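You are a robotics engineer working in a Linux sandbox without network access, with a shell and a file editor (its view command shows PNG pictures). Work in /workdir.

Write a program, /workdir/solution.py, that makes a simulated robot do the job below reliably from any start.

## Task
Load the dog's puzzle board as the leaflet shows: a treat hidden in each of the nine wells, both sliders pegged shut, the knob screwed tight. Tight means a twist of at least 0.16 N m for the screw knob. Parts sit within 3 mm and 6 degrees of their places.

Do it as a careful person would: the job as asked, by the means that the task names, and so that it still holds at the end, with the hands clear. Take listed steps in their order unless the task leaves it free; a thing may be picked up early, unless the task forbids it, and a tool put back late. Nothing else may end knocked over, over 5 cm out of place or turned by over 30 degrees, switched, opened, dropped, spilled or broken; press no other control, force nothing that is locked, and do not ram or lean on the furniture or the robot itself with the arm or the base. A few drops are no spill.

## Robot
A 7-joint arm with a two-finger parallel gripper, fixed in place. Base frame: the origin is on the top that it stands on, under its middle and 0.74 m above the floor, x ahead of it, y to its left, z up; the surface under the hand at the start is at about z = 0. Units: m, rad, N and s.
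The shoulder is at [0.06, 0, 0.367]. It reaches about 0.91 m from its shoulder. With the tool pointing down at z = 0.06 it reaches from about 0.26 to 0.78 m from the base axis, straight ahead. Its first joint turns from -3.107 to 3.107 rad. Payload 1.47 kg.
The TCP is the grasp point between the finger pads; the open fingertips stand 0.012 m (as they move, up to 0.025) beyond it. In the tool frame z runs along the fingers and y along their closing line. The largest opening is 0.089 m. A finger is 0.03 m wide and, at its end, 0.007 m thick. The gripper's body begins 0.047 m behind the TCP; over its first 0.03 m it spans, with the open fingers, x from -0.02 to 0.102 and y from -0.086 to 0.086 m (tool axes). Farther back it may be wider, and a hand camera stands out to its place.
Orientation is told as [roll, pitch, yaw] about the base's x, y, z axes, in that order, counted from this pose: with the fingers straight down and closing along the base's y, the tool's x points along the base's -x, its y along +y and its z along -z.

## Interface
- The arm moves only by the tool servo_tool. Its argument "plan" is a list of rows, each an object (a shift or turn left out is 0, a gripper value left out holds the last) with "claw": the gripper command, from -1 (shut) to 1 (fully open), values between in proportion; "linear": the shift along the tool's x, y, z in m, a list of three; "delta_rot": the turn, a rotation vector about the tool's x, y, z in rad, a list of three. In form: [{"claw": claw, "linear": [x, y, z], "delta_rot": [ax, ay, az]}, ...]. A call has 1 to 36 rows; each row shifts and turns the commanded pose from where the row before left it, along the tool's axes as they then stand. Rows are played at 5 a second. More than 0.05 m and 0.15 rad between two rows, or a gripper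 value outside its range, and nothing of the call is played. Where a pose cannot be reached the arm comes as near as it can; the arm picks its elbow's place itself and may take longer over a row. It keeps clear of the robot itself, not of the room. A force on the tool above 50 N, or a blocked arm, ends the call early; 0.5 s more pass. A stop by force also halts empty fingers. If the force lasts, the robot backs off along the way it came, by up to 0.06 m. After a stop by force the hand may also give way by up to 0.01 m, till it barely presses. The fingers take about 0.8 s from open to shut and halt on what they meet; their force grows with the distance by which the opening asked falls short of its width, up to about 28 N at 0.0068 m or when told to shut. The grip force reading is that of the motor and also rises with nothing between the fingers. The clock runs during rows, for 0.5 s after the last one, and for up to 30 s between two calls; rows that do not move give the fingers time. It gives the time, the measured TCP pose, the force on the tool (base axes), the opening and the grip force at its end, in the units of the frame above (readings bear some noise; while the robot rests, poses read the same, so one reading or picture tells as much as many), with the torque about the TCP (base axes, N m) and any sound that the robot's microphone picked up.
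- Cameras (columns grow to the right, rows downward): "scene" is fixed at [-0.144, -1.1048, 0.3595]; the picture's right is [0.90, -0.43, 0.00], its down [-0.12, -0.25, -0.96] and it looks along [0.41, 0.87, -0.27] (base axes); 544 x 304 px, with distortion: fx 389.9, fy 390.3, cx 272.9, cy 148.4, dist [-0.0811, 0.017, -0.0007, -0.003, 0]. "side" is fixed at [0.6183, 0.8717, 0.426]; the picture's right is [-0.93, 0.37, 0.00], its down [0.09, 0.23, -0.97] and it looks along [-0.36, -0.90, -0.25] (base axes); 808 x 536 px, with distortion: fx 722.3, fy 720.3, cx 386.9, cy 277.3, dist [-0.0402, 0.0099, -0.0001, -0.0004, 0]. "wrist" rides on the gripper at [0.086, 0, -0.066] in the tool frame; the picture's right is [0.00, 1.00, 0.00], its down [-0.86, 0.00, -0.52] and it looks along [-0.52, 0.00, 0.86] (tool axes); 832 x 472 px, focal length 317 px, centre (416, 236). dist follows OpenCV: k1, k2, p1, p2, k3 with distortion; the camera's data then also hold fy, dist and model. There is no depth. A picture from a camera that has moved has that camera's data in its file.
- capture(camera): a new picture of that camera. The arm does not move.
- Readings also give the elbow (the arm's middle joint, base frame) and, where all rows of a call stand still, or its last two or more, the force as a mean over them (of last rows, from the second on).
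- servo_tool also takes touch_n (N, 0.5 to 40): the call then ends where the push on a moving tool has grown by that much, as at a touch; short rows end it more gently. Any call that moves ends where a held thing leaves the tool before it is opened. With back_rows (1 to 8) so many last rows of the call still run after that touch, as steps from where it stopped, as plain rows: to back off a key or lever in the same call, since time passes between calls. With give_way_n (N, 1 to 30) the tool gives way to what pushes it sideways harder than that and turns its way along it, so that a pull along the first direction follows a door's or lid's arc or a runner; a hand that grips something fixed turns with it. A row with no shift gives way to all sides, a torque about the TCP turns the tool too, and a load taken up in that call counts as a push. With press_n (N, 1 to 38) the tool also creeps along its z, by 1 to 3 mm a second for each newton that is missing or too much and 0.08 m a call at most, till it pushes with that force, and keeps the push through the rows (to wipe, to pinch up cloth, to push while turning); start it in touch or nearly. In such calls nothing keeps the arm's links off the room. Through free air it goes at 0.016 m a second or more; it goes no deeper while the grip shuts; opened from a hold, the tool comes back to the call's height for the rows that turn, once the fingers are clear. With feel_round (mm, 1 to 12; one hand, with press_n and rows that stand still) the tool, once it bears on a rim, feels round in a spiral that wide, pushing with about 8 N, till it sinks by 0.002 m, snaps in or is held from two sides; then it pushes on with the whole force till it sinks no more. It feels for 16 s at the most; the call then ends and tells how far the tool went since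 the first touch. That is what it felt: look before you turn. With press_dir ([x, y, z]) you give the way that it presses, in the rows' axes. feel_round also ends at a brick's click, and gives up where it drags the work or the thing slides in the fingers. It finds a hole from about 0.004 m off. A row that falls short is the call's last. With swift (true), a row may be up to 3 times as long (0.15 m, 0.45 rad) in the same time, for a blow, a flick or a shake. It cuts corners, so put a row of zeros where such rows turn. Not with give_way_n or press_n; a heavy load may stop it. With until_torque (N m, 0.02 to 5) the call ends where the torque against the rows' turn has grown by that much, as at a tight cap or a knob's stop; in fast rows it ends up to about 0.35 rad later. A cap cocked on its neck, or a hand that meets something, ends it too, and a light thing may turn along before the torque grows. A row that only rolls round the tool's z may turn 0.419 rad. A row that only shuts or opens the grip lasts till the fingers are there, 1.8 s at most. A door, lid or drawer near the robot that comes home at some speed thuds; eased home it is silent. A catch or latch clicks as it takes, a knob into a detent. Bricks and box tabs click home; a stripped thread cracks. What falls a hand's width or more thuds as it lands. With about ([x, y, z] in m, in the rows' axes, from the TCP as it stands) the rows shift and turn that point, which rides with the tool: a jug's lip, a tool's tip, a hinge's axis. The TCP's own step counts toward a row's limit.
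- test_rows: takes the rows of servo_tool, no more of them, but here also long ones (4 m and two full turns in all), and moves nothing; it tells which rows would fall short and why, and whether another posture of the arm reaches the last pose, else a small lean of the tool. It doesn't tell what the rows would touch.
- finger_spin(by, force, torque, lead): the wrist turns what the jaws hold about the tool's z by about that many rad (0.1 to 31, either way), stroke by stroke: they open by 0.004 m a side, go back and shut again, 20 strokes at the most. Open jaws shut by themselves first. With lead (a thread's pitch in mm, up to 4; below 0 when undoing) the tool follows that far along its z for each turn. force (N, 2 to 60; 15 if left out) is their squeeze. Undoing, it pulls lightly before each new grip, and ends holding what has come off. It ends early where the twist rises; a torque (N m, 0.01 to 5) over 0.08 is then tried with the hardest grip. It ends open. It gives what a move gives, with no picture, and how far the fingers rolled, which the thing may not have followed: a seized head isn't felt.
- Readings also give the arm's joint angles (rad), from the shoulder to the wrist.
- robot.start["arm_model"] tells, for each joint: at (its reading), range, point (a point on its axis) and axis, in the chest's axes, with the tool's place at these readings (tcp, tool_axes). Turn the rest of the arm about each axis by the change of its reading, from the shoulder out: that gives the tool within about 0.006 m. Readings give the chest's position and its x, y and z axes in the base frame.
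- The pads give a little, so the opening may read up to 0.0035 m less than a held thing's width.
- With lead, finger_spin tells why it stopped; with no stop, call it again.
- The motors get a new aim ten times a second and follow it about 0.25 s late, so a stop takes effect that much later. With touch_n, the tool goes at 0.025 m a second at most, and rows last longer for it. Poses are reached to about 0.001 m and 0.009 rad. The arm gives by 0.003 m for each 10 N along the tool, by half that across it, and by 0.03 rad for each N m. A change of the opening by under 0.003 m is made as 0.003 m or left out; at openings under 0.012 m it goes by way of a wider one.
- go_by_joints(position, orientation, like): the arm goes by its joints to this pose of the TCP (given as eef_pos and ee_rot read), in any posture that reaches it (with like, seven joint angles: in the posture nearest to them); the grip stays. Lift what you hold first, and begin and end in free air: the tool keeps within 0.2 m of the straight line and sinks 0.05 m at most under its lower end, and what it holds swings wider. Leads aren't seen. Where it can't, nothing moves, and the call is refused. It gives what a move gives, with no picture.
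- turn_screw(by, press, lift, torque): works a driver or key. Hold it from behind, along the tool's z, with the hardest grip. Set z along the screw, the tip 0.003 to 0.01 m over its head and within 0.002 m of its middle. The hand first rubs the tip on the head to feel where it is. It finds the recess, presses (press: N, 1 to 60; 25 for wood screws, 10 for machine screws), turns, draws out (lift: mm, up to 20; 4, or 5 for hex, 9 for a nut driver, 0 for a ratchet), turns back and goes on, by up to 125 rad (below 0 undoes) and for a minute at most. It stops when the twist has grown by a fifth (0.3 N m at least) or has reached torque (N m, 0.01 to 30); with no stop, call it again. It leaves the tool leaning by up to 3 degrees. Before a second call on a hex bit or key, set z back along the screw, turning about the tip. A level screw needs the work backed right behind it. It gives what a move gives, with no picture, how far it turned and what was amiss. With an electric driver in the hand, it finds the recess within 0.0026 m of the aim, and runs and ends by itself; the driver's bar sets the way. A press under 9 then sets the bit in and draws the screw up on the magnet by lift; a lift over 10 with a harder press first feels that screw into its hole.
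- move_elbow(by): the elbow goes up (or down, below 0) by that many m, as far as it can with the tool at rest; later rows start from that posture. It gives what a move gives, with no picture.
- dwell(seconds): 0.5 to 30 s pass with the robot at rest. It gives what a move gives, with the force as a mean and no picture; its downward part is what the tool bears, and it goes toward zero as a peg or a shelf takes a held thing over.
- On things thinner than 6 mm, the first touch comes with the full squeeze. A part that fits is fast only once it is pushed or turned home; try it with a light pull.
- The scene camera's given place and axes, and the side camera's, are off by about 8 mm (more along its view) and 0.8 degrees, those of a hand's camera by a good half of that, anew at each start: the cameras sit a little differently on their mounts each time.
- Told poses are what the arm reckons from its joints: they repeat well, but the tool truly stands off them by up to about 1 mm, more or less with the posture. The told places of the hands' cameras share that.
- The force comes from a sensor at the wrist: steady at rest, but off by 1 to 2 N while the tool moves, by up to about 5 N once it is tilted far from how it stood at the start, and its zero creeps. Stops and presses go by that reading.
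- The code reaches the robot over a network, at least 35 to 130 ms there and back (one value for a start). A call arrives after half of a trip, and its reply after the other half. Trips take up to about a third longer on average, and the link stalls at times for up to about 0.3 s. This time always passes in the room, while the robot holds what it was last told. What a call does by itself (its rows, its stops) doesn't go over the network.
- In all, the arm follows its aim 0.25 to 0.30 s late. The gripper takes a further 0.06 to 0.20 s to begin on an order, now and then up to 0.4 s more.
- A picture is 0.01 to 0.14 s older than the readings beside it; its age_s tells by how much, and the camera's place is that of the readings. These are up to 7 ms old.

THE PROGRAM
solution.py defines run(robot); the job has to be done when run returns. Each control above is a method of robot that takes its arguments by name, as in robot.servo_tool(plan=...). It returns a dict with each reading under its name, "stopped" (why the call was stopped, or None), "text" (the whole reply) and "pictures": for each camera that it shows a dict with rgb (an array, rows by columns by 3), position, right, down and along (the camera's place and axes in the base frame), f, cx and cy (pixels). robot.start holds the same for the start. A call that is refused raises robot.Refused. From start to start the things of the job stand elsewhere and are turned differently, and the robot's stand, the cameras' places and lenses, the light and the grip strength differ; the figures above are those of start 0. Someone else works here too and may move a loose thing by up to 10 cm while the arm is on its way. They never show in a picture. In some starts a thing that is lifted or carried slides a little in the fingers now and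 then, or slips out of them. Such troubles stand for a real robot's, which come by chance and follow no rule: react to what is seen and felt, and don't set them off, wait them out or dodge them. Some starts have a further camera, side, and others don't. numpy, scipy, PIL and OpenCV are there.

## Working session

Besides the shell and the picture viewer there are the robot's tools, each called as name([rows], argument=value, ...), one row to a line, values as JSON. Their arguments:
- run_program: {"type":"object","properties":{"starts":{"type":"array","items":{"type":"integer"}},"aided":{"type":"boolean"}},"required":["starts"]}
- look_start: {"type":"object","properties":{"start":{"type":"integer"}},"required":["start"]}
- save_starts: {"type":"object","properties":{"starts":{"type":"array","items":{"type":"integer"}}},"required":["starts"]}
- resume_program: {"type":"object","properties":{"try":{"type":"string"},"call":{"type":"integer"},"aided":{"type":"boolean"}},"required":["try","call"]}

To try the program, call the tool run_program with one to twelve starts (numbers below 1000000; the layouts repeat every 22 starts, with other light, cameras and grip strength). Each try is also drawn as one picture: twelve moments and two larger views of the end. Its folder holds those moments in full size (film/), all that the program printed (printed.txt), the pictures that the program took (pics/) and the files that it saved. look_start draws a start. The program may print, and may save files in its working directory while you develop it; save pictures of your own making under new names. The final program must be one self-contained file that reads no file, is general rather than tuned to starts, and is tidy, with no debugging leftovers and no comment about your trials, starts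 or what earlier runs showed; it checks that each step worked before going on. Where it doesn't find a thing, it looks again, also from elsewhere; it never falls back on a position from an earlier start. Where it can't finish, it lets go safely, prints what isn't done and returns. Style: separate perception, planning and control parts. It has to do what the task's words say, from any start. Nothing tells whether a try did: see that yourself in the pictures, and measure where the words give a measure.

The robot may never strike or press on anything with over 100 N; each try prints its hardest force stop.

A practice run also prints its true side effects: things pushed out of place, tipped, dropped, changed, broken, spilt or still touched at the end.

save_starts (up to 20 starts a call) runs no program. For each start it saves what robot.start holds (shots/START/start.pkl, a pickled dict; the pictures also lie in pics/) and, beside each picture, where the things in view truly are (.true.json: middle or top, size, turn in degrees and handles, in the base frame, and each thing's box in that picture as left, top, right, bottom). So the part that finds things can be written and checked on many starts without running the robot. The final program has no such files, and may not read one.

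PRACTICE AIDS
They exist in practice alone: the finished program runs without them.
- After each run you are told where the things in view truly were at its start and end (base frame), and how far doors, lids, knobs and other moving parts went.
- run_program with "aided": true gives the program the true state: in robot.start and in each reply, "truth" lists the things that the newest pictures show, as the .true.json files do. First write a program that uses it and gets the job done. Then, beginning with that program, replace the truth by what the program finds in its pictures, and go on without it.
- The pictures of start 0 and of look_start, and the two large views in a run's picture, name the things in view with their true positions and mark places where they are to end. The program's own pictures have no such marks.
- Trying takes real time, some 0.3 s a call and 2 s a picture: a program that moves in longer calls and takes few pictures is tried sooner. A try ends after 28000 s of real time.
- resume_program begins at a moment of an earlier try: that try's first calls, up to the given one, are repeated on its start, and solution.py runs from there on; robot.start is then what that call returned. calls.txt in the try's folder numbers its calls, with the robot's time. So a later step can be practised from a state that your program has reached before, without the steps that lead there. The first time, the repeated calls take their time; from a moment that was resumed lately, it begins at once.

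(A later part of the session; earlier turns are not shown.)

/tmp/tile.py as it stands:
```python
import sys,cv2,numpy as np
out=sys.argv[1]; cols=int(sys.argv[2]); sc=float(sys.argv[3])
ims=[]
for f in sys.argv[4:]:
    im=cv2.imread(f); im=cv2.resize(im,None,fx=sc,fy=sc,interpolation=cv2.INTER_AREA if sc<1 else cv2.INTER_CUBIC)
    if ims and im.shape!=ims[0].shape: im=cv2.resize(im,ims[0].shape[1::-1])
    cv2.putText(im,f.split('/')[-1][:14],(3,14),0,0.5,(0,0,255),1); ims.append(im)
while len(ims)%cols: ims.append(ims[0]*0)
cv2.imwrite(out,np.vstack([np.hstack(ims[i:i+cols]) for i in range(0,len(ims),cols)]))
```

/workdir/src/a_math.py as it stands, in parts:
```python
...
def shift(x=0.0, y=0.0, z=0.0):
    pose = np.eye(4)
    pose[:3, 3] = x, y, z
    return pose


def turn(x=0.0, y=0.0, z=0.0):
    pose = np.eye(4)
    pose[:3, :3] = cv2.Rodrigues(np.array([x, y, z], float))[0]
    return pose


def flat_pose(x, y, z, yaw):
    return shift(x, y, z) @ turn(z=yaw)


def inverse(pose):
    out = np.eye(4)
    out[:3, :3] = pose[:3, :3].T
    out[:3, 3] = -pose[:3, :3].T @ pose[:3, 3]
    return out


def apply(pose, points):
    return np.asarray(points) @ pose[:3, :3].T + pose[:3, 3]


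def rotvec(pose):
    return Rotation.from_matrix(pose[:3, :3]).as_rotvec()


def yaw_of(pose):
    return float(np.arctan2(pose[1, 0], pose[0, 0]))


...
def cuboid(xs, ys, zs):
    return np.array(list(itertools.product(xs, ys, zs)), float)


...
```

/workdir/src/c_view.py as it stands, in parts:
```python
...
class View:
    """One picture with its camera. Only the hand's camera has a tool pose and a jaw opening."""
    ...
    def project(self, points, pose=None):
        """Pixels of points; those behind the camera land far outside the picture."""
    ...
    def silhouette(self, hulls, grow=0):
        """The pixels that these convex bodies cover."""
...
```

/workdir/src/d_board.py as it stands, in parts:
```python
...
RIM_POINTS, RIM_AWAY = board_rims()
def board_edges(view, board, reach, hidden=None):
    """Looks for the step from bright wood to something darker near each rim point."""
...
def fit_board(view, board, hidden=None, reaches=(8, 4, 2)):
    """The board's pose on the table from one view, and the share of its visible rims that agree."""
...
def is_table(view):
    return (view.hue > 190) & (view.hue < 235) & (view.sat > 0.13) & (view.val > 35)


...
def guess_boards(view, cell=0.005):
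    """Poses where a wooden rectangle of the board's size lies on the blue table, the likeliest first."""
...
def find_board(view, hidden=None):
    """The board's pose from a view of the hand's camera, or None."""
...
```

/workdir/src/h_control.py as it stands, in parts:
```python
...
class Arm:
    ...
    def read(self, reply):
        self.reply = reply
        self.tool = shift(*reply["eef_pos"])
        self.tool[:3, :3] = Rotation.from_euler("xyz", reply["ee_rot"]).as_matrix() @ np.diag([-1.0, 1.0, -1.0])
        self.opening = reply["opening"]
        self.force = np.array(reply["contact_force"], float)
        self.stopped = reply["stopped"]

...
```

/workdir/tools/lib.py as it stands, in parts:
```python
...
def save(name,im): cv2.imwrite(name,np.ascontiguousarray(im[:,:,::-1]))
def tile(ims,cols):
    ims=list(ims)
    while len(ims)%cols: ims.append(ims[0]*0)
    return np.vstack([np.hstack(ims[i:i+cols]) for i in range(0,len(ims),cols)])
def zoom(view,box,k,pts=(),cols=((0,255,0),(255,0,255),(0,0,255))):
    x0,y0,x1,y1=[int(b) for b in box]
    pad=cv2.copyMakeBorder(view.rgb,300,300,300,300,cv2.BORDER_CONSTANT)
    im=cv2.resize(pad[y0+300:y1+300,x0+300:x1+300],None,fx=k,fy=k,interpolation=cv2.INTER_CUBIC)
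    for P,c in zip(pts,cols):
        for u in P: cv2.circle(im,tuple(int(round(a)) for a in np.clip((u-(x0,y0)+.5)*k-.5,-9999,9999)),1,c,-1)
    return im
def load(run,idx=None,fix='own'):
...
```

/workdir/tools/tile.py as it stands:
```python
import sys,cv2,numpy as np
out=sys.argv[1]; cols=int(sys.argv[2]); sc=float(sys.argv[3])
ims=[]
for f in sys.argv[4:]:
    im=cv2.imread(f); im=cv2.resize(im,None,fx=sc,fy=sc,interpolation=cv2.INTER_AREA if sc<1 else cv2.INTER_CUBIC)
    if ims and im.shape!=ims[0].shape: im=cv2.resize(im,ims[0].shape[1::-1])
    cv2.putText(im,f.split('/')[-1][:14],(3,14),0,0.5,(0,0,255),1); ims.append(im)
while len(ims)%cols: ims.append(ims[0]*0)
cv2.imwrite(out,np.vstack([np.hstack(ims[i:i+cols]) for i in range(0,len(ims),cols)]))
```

View /tmp/a.png

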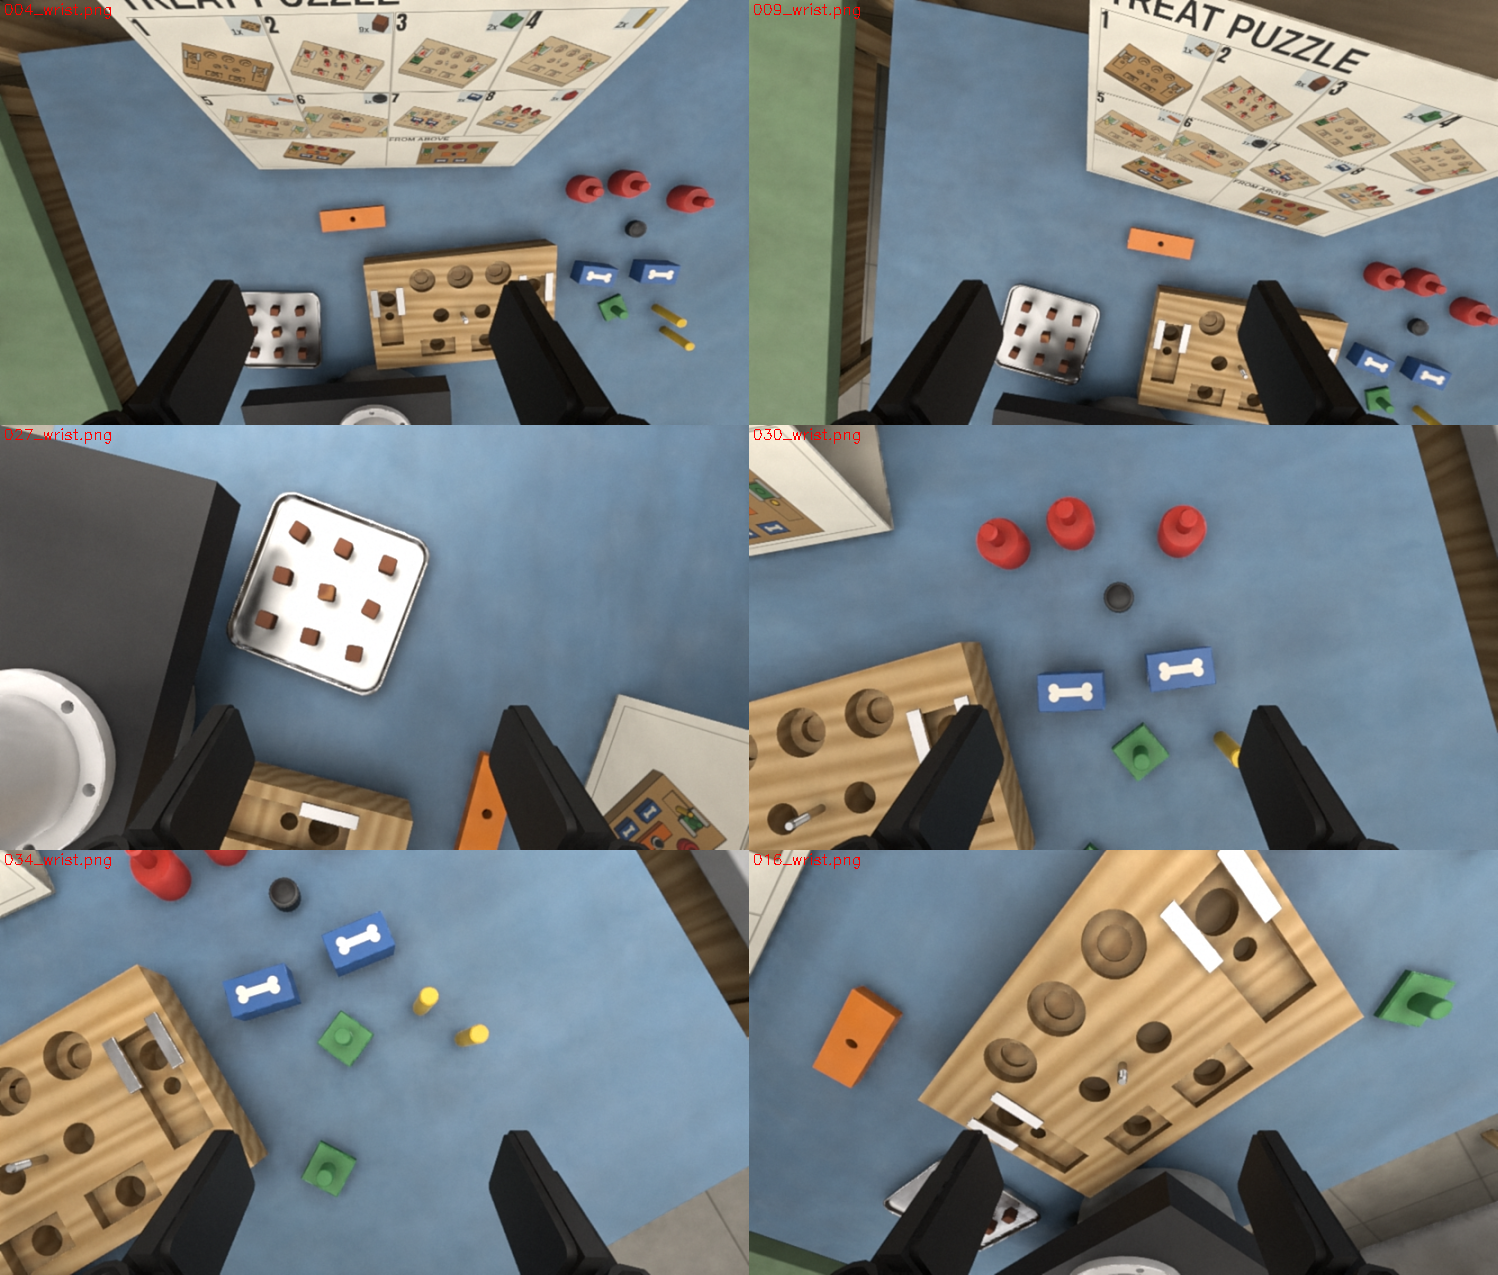

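```bash
cd /workdir && python3 tools/tile.py /tmp/a.png 3 0.6 runs/007_start7/pics/000_wrist.png runs/007_start7/pics/004_wrist.png runs/007_start7/pics/006_wrist.png runs/007_start7/pics/008_wrist.png runs/007_start7/pics/011_wrist.png runs/007_start7/pics/000_scene.png
cat > /tmp/l.py <<'E'
import pickle,json,glob,numpy as np
for s in range(22):
    st=pickle.load(open(f'/workdir/shots/{s}/start.pkl','rb'))
    th={}
    for f in glob.glob(f'/workdir/shots/{s}/pics/*.true.json'):
        for t in json.load(open(f))['things']: th[(t['name'],tuple(t['centre']))]=t
    b=[t for t in th.values() if t['name']=='puzzle board']
    p=st['eef_pos']
    az=lambda p:(round(np.hypot(p[0]-.06,p[1]),2),round(np.degrees(np.arctan2(p[1],p[0]-.06))))
    A=[az(t['centre']) for t in th.values()]
    print(s,np.round(p,2),az(p),np.round(st['ee_rot'],2),'board',az(b[0]['centre']) if b else None,b[0]['yaw'] if b else None,'az range',min(a[1] for a in A),max(a[1] for a in A),'maxr',max(a[0] for a in A),list(st['pictures']))
E
python3 /tmp/l.py
```

```text
0 [ 0.07 -0.38  0.27] (np.float64(0.38), -88) [0. 0. 0.] board (np.float64(0.29), -55) -94.0 az range -79 42 maxr 0.73 ['scene', 'wrist', 'side']
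1 [ 0.41 -0.21  0.34] (np.float64(0.41), -31) [0. 0. 0.] board (np.float64(0.26), 15) -89.0 az range -51 70 maxr 0.52 ['scene', 'wrist', 'side']
2 [ 0.43 -0.24  0.28] (np.float64(0.45), -33) [-0.  0. -0.] board (np.float64(0.32), -55) -109.0 az range -75 35 maxr 0.67 ['scene', 'wrist', 'side']
3 [ 0.48 -0.22  0.26] (np.float64(0.48), -28) [0. 0. 0.] board (np.float64(0.29), -56) -84.0 az range -72 38 maxr 0.76 ['scene', 'wrist', 'side']
4 [ 0.21 -0.34  0.31] (np.float64(0.38), -67) [0. 0. 0.] board (np.float64(0.23), -17) -100.0 az range -87 67 maxr 0.57 ['scene', 'wrist', 'side']
5 [ 0.39 -0.05  0.36] (np.float64(0.34), -9) [ 0. -0. -0.] board (np.float64(0.22), 18) -94.0 az range -71 75 maxr 0.44 ['scene', 'wrist', 'side']
6 [0.46 0.13 0.31] (np.float64(0.42), 18) [0. 0. 0.] board (np.float64(0.25), 40) -88.0 az range -37 78 maxr 0.57 ['scene', 'wrist', 'side']
7 [ 0.44 -0.11  0.36] (np.float64(0.39), -16) [ 0.  0. -0.] board (np.float64(0.42), -47) -4.0 az range -97 -6 maxr 0.69 ['scene', 'wrist', 'side']
8 [ 0.46 -0.04  0.32] (np.float64(0.4), -6) [0. 0. 0.] board (np.float64(0.25), -44) -89.0 az range -85 64 maxr 0.65 ['scene', 'wrist', 'side']
9 [0.45 0.09 0.29] (np.float64(0.4), 13) [0. 0. 0.] board (np.float64(0.42), 18) -135.0 az range -42 35 maxr 0.75 ['scene', 'wrist', 'side']
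10 [ 0.15 -0.35  0.32] (np.float64(0.36), -76) [0. 0. 0.] board (np.float64(0.24), -10) -83.0 az range -79 72 maxr 0.6 ['scene', 'wrist', 'side']
11 [ 0.44 -0.13  0.29] (np.float64(0.41), -19) [0. 0. 0.] board (np.float64(0.26), -43) -90.0 az range -87 40 maxr 0.64 ['scene', 'wrist', 'side']
12 [ 0.21 -0.36  0.31] (np.float64(0.39), -67) [0. 0. 0.] board (np.float64(0.32), -52) -103.0 az range -75 37 maxr 0.75 ['scene', 'wrist', 'side']
13 [0.44 0.14 0.32] (np.float64(0.41), 20) [ 0.  0. -0.] board (np.float64(0.22), -20) -84.0 az range -70 67 maxr 0.56 ['scene', 'wrist', 'side']
14 [ 0.16 -0.51  0.31] (np.float64(0.52), -79) [0. 0. 0.] board (np.float64(0.43), -41) -2.0 az range -96 -9 maxr 0.7 ['scene', 'wrist', 'side']
15 [ 0.25 -0.37  0.34] (np.float64(0.41), -63) [ 0.  0. -0.] board (np.float64(0.3), -30) -95.0 az range -82 57 maxr 0.62 ['scene', 'wrist', 'side']
16 [ 0.19 -0.44  0.27] (np.float64(0.45), -73) [0. 0. 0.] board (np.float64(0.31), -54) -78.0 az range -75 45 maxr 0.71 ['scene', 'wrist', 'side']
17 [0.46 0.03 0.29] (np.float64(0.4), 5) [0. 0. 0.] board (np.float64(0.21), -21) -84.0 az range -71 70 maxr 0.56 ['scene', 'wrist', 'side']
18 [ 0.43 -0.18  0.3 ] (np.float64(0.41), -26) [ 0. -0.  0.] board (np.float64(0.3), -34) -78.0 az range -82 53 maxr 0.61 ['scene', 'wrist', 'side']
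19 [ 0.32 -0.17  0.31] (np.float64(0.3), -33) [0. 0. 0.] board (np.float64(0.29), -33) -94.0 az range -79 56 maxr 0.65 ['scene', 'wrist', 'side']
20 [0.38 0.17 0.35] (np.float64(0.36), 27) [0. 0. 0.] board (np.float64(0.2), 20) -89.0 az range -72 72 maxr 0.46 ['scene', 'wrist', 'side']
21 [ 0.46 -0.03  0.28] (np.float64(0.4), -4) [ 0.  0. -0.] board (np.float64(0.28), 20) -34.0 az range -21 105 maxr 0.59 ['scene', 'wrist', 'side']
```

View /tmp/a.png

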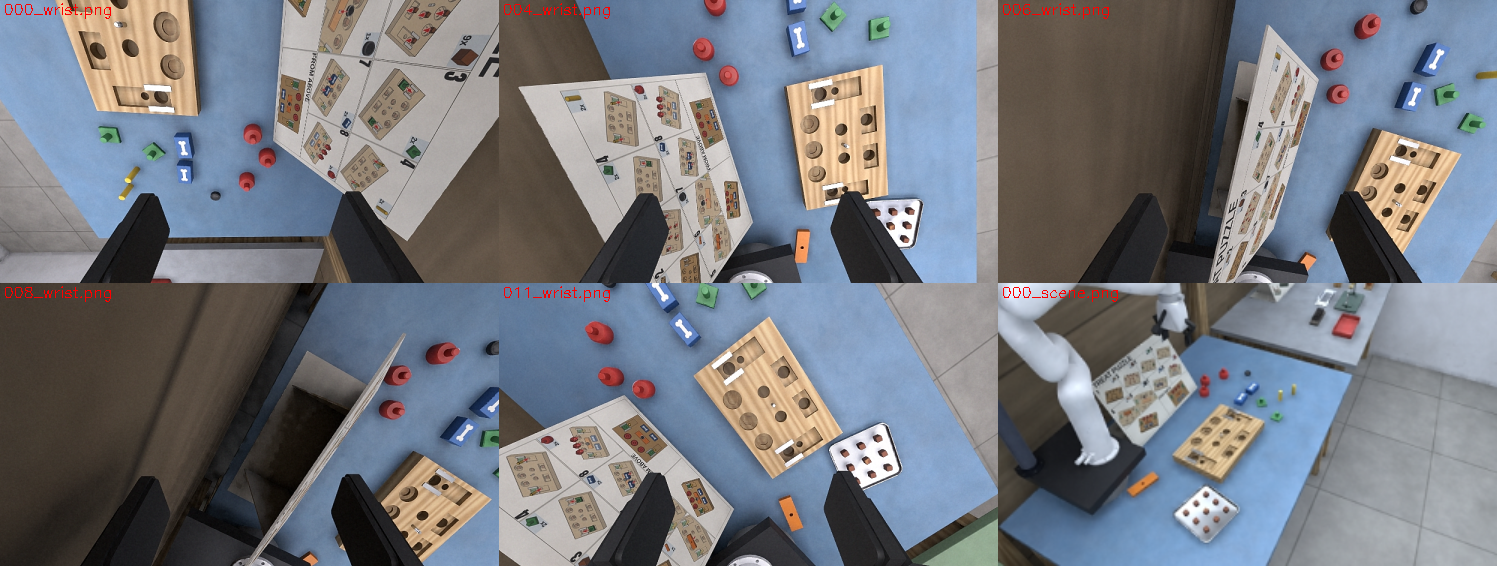

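```bash
cd /workdir && cat > /tmp/c.py <<'E'
exec(open('/workdir/tools/lib.py').read())
V=load('runs/007_start7')
for v in V:
    g=guess_boards(v)
    print(len(g),[ (np.round(p[:2,3],3),round(np.degrees(yaw_of(p))),[round(fit_board(v,p@turn(z=f),None,(10,6,4,2))[1],2) for f in (0,np.pi)]) for p in g])
st=pickle.load(open('shots/0/start.pkl','rb'))
print([j['range'] for j in st['arm_model']['joints']] if 'joints' in st['arm_model'] else st['arm_model'])
for s in range(22):
    st=pickle.load(open(f'shots/{s}/start.pkl','rb'))
    v=View(st['pictures']['wrist'],st['opening'])
    t=is_table(v)
    th=[t_ for f in glob.glob(f'shots/{s}/pics/*.true.json') for t_ in json.load(open(f))['things'] if t_['name']=='puzzle board'][0]
    B=flat_pose(*th['centre'][:2],0,np.radians(th['yaw']))
    m=v.silhouette([apply(B,cuboid((-.15,.15),(-.095,.095),(.037,)))])&~v.fingers
    b=find_board(v)
    print(s,round(t.mean(),2),np.median(v.rgb[t],0),np.percentile(v.hue[t],[5,95]).round(),np.percentile(v.sat[t],[5,95]).round(2),'| wood',m.sum(),*((np.percentile(v.hue[m],[10,90]).round(),np.percentile(v.sat[m],[10,90]).round(2)) if m.sum()>500 else ()), None if b is None else np.round(b[:2,3]-B[:2,3],3))
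E
python3 /tmp/c.py
```

```text
3 [(array([ 0.35 , -0.315]), 0, [0.42, 0.45]), (array([ 0.35 , -0.315]), 176, [0.45, 0.45]), (array([ 0.355, -0.315]), 172, [0.44, 0.47])]
3 [(array([ 0.41, -0.28]), 88, [0.29, 0.32]), (array([ 0.415, -0.28 ]), 84, [0.29, 0.32]), (array([ 0.415, -0.285]), 80, [0.29, 0.32])]
3 [(array([ 0.415, -0.285]), 88, [0.31, 0.4]), (array([ 0.415, -0.295]), 84, [0.23, 0.35]), (array([ 0.415, -0.29 ]), 92, [0.29, 0.4])]
3 [(array([ 0.345, -0.31 ]), 0, [0.42, 0.39]), (array([ 0.35, -0.31]), 176, [0.39, 0.45]), (array([ 0.35, -0.31]), 172, [0.37, 0.44])]
{'at': [-1.61373, -0.22218, 0.07505, 2.43805, 0.02007, 0.92468, 1.58912], 'range': [[-3.05433, 3.05433], [-2.02458, 2.05949], [-3.05433, 3.05433], [-0.05236, 3.15905], [-3.05433, 3.05433], [-1.65806, 3.10669], [-3.05433, 3.05433]], 'point': [[0.06, 0.0, 0.0], [0.06, 0.0, 0.0], [0.0628, 0.0645, 0.2858], [0.0645, 0.0133, 0.2974], [0.0718, -0.3068, 0.1532], [0.0718, -0.3068, 0.1532], [0.0732, -0.3829, 0.0563]], 'axis': [[0.0, 0.0, 1.0], [0.9991, -0.0429, 0.0], [0.0095, 0.2202, 0.9754], [0.9994, 0.0302, -0.0165], [0.0142, -0.7987, -0.6015], [0.9998, 0.0181, -0.0005], [-0.0004, -0.0007, -1.0]], 'slides': [False, False, False, False, False, False, False], 'tcp': [0.0731, -0.383, -0.0935], 'tool_axes': [[-1.0, 0.0001, 0.0004], [0.0001, 1.0, -0.0007], [-0.0004, -0.0007, -1.0]]}
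0 0.6 [133. 159. 179.] [205. 208.] [0.23 0.3 ] | wood 28286 [32. 35.] [0.4  0.52] [0.001 0.001]
1 0.29 [133. 154. 172.] [205. 210.] [0.18 0.27] | wood 35984 [30. 44.] [0.31 0.51] [0.001 0.006]
2 0.47 [100. 124. 145.] [206. 210.] [0.27 0.34] | wood 13276 [32. 35.] [0.26 0.43] None
3 0.39 [ 95. 114. 137.] [210. 214.] [0.27 0.34] | wood 0 None
4 0.48 [133. 166. 205.] [211. 219.] [0.19 0.39] | wood 41230 [31. 42.] [0.27 0.42] None
5 0.38 [ 95. 113. 134.] [210. 216.] [0.26 0.33] | wood 28182 [28. 32.] [0.35 0.47] [ 0.006 -0.005]
6 0.42 [127. 153. 180.] [210. 214.] [0.26 0.32] | wood 1327 [33. 36.] [0.34 0.39] None
7 0.33 [119. 145. 177.] [212. 217.] [0.3  0.37] | wood 30916 [29. 32.] [0.31 0.4 ] None
8 0.45 [ 98. 118. 136.] [207. 209.] [0.25 0.31] | wood 0 None
9 0.39 [109. 131. 150.] [207. 212.] [0.24 0.31] | wood 55364 [31. 34.] [0.4  0.49] None
10 0.47 [116. 146. 173.] [207. 210.] [0.25 0.37] | wood 26748 [34. 38.] [0.34 0.48] [ 0.006 -0.003]
11 0.41 [112. 140. 174.] [211. 215.] [0.31 0.39] | wood 8901 [31. 34.] [0.3  0.36] None
12 0.49 [121. 145. 166.] [207. 211.] [0.23 0.3 ] | wood 45789 [31. 36.] [0.37 0.48] [ 0.    -0.003]
13 0.4 [113. 135. 158.] [209. 214.] [0.25 0.32] | wood 18440 [29. 32.] [0.37 0.47] None
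14 0.35 [130. 150. 167.] [206. 210.] [0.2  0.27] | wood 15941 [30. 33.] [0.41 0.56] [-0.003 -0.003]
15 0.46 [128. 149. 168.] [205. 210.] [0.2  0.27] | wood 35282 [31. 35.] [0.4  0.52] [-0.007  0.006]
16 0.52 [124. 153. 183.] [209. 212.] [0.29 0.36] | wood 52491 [32. 38.] [0.33 0.46] [0.002 0.004]
17 0.42 [106. 128. 149.] [208. 213.] [0.24 0.33] | wood 3204 [32. 34.] [0.37 0.41] None
18 0.42 [ 91. 115. 139.] [208. 212.] [0.31 0.37] | wood 38347 [32. 36.] [0.35 0.44] [-0.003 -0.001]
19 0.4 [ 99. 127. 148.] [205. 208.] [0.28 0.35] | wood 56660 [35. 38.] [0.37 0.45] [-0.004  0.003]
20 0.38 [107. 130. 151.] [208. 213.] [0.25 0.33] | wood 29112 [29. 34.] [0.28 0.43] [ 0.002 -0.005]
21 0.45 [119. 145. 171.] [208. 212.] [0.27 0.35] | wood 35687 [32. 36.] [0.36 0.46] None
```

```bash
cd /workdir && cat > /tmp/c.py <<'E'
exec(open('/workdir/tools/lib.py').read())
V=load('runs/007_start7')
ims=[]
for v in (V[0],V[3]):
    p=guess_boards(v)[0]
    b,a=fit_board(v,p,None,(10,6,4,2))
    print(b[:2,3],np.degrees(yaw_of(b)),a)
    e=board_edges(v,b,2)
    c=v.project(b[:3,3])
    ims.append(zoom(v,(c[0]-150,c[1]-150,c[0]+150,c[1]+150),2.5,[v.project(apply(b,RIM_POINTS)),e.pixels]))
save('/tmp/a.png',tile(ims,2))
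E
python3 /tmp/c.py; grep -h "puzzle board" -A0 shots/7/pics/000_scene.true.json | head -c 200
```

```text
[ 0.34744624 -0.31808699] -2.056447163510617 0.41821561338289964
[ 0.34627588 -0.31244801] -3.3065702432795345 0.42483660130718953
{"time_s": 0.0, "things": [{"name": "puzzle board", "centre": [0.349, -0.311, 0.031], "size": [0.32, 0.21, 0.062], "yaw": -4.0, "tilt": 0, "foot_top_z": [0.0, 0.062], "box": [190, 129, 290, 216]}, {"n
```

View /tmp/a.png

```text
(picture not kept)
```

```bash
cd /workdir && cat > /tmp/c.py <<'E'
exec(open('/workdir/tools/lib.py').read())
for s in range(0,22,2):
    st=pickle.load(open(f'shots/{s}/start.pkl','rb'))
    v=View(st['pictures']['wrist'],st['opening'])
    T=shift(*st['eef_pos']);T[:3,:3]=Rotation.from_euler("xyz", st["ee_rot"]).as_matrix() @ np.diag([-1.0, 1.0, -1.0])
    D=inverse(T)@v.tool
    print(s,(D[:3,3]*1e3).round(2),(rotvec(D)*1e3).round(1),v.focal,v.centre,v.shape,[k for k in st['pictures']['wrist'] if k not in('rgb','position','right','down','along','f','cx','cy')])
print([k for k in st])
E
python3 /tmp/c.py; sed -n 1,14p runs/007_start8/trace.txt | cut -c1-420
```

```text
0 [ 0.6   0.18 -0.3 ] [-0.3 -0.   1.6] [317.1 317.1] [415.5 235.5] (472, 832) ['age_s']
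2 [ 0.05  0.68 -0.13] [-1.7 -1.2  0.3] [317.1 317.1] [415.5 235.5] (472, 832) ['age_s']
4 [ 0.27 -0.75  0.09] [2. 1. 1.] [317.1 317.1] [415.5 235.5] (472, 832) ['age_s']
6 [ 0.94 -0.06 -0.17] [-1.9 -0.8 -0.1] [317.1 317.1] [415.5 235.5] (472, 832) ['age_s']
8 [-0.61 -0.35 -0.05] [ 0.2 -1.7  2. ] [317.1 317.1] [415.5 235.5] (472, 832) ['age_s']
10 [ 1.05  0.21 -0.14] [ 0.4  0.7 -0.4] [317.1 317.1] [415.5 235.5] (472, 832) ['age_s']
12 [0.16 0.58 0.04] [ 1.5 -0.7  0.3] [317.1 317.1] [415.5 235.5] (472, 832) ['age_s']
14 [-0.09  0.6  -0.28] [1.1 0.2 0.3] [317.1 317.1] [415.5 235.5] (472, 832) ['age_s']
16 [-0.23  0.4   0.06] [-0.9 -0.5  0.6] [317.1 317.1] [415.5 235.5] (472, 832) ['age_s']
18 [ 0.7  -0.54 -0.06] [-0.1 -1.   1.7] [317.1 317.1] [415.5 235.5] (472, 832) ['age_s']
20 [ 0.44 -0.47  0.02] [ 0.3 -0.9  1.5] [317.1 317.1] [415.5 235.5] (472, 832) ['age_s']
['stopped', 'text', 'clock', 'eef_pos', 'ee_rot', 'contact_force', 'wrist_torque', 'opening', 'grip_force', 'joint angles', 'elbow', 'chest position', 'chest axes', 'pictures', 'arm_model']
1 servo_tool {'plan': 4} -> clock: 1.4 | eef_pos: [0.4611, -0.0398, 0.4004] | ee_rot: [0.002, -0.002, -0.002] | contact_force: [0.0, 0.0, -0.4] | wrist_torque: [0.0, 0.0, 0.0] | opening: 0.0888 | grip_force: 0.1 | joint angles: [1.433, 0.963, -2.086, 2.028, 0.803, 1.682, 2.337]
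2 go_by_joints {'position': [0.4779392690869029, -0.041554390322869235, 0.4], 'orientation': [2.220446049250313e-16, 0.30000000000000004, 3.04249149591792], 'like': [-0.09910115767187344, -0.3, 0.0, 2.2, 0.0, 1.0, np.float64(-0.0)]} -> clock: 5.5 | eef_pos: [0.4778, -0.041, 0.4004] | ee_rot: [0.002, 0.298, 3.044] | contact_force: [0.0, 0.1, -0.1] | wrist_torque: [-0.02, -0.01, 0.02] | opening: 0.0888 | grip_force: 0.
3 capture {'camera': 'wrist'} -> pic 0
### board [ 0.2343 -0.1709] -88.78090532441773 1
4 servo_tool {'plan': 11} -> clock: 8.9 | eef_pos: [0.3387, -0.3888, 0.3999] | ee_rot: [0.004, 0.403, 2.192] | contact_force: [-0.1, -0.3, 0.0] | wrist_torque: [0.04, -0.01, 0.06] | opening: 0.0888 | grip_force: 0.0 | joint angles: [-0.471, -0.321, -0.435, 2.265, -0.216, 0.773, 0.162]
5 capture {'camera': 'wrist'} -> pic 1
6 servo_tool {'plan': 14} -> clock: 12.5 | eef_pos: [0.4725, 0.0781, 0.4001] | ee_rot: [0.004, 0.396, -2.957] | contact_force: [-0.1, 0.0, -0.2] | wrist_torque: [0.01, -0.04, 0.01] | opening: 0.0888 | grip_force: 0.1 | joint angles: [0.141, -0.496, 0.042, 2.436, 0.026, 0.805, -0.016]
7 capture {'camera': 'wrist'} -> pic 2
### leaflet (array([ 0.4941, -0.0653]), np.float64(-94.12851141230541)) wall (0.7218936547602111, np.float64(-90.21329981224478))
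8 test_rows {'plan': 23} -> every row is in reach
9 servo_tool {'plan': 23} -> clock: 19.5 | eef_pos: [0.1969, -0.1926, 0.1849] | ee_rot: [0.004, 0.002, 0.525] | contact_force: [0.3, 0.2, 0.2] | wrist_torque: [-0.01, 0.03, 0.0] | opening: 0.0888 | grip_force: 0.2 | joint angles: [-0.757, -0.616, -0.25, 3.019, -0.216, 0.738, 1.815]
10 capture {'camera': 'wrist'} -> pic 3
### cal [-0.757, -0.616, -0.25, 3.019, -0.216, 0.738, 1.815] [ 0.1969 -0.1926  0.1849]
11 test_rows {'plan': 16} -> every row is in reach
```

```bash
cd /workdir && cat > /tmp/c.py <<'E'
exec(open('/workdir/tools/lib.py').read())
import re
for run in ('runs/007_start8',):
    V=load(run); L={int(l.split()[0]):l for l in open(run+'/trace.txt') if l[0].isdigit()}
    for v in V:
        l=L[v.info['call']-1]
        p=eval(re.search(r'eef_pos: (\[.*?\])',l)[1]);r=eval(re.search(r'ee_rot: (\[.*?\])',l)[1])
        T=shift(*p);T[:3,:3]=Rotation.from_euler("xyz", r).as_matrix() @ np.diag([-1.0, 1.0, -1.0])
        D=inverse(T)@v.tool
        print('tool frame',(D[:3,3]*1e3).round(2),(rotvec(D)*1e3).round(1),'base frame',((v.tool-T)[:3,3]*1e3).round(2),(T[:3,:3]@rotvec(D)*1e3).round(1))
E
python3 /tmp/c.py
```

```text
tool frame [0.69 0.26 0.23] [1.7 1.7 1.9] base frame [ 0.69 -0.33 -0.01] [ 2.  -1.9 -1.3]
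tool frame [ 0.34 -0.42  0.34] [ 1.1 -0.7  1.8] base frame [ 0.6  -0.12 -0.18] [ 1.6 -1.  -1.2]
tool frame [ 0.56 -0.03  0.38] [ 1.4  1.8 -0. ] base frame [ 0.65  0.15 -0.14] [ 1.6 -1.5  0.6]
tool frame [-0.54 -0.06  0.16] [ 1.2 -0.1  0.5] base frame [ 0.5   0.22 -0.16] [-1.  -0.7 -0.5]
tool frame [ 0.28 -0.31 -0.15] [1.6 1.4 2.4] base frame [0.42 0.02 0.15] [ 0.2 -2.1 -2.4]
tool frame [ 0.54 -0.59  0.07] [1.4 0.4 1.5] base frame [0.8  0.03 0.04] [ 0.9 -1.5 -1.2]
tool frame [ 0.41  0.59 -0.04] [-1.   0.4  0.3] base frame [0.72 0.06 0.03] [-0.1 -1.1 -0.3]
tool frame [ 0.04  0.88 -0.15] [-3.3  0.8  0.5] base frame [0.87 0.19 0.14] [ 1.5 -2.3 -2.1]
tool frame [ 0.64 -0.17  0.46] [0.3 1.3 2.8] base frame [ 0.8  -0.04 -0.05] [ 1.3 -1.7 -2.3]
tool frame [ 0.33 -0.36  0.39] [-0.3  1.1  1.6] base frame [ 0.6   0.07 -0.16] [-0.  -1.2 -1.6]
tool frame [ 0.82 -0.41  0.23] [-0.8  0.7  1.3] base frame [ 0.92 -0.06  0.23] [-0.4 -0.6 -1.5]
```

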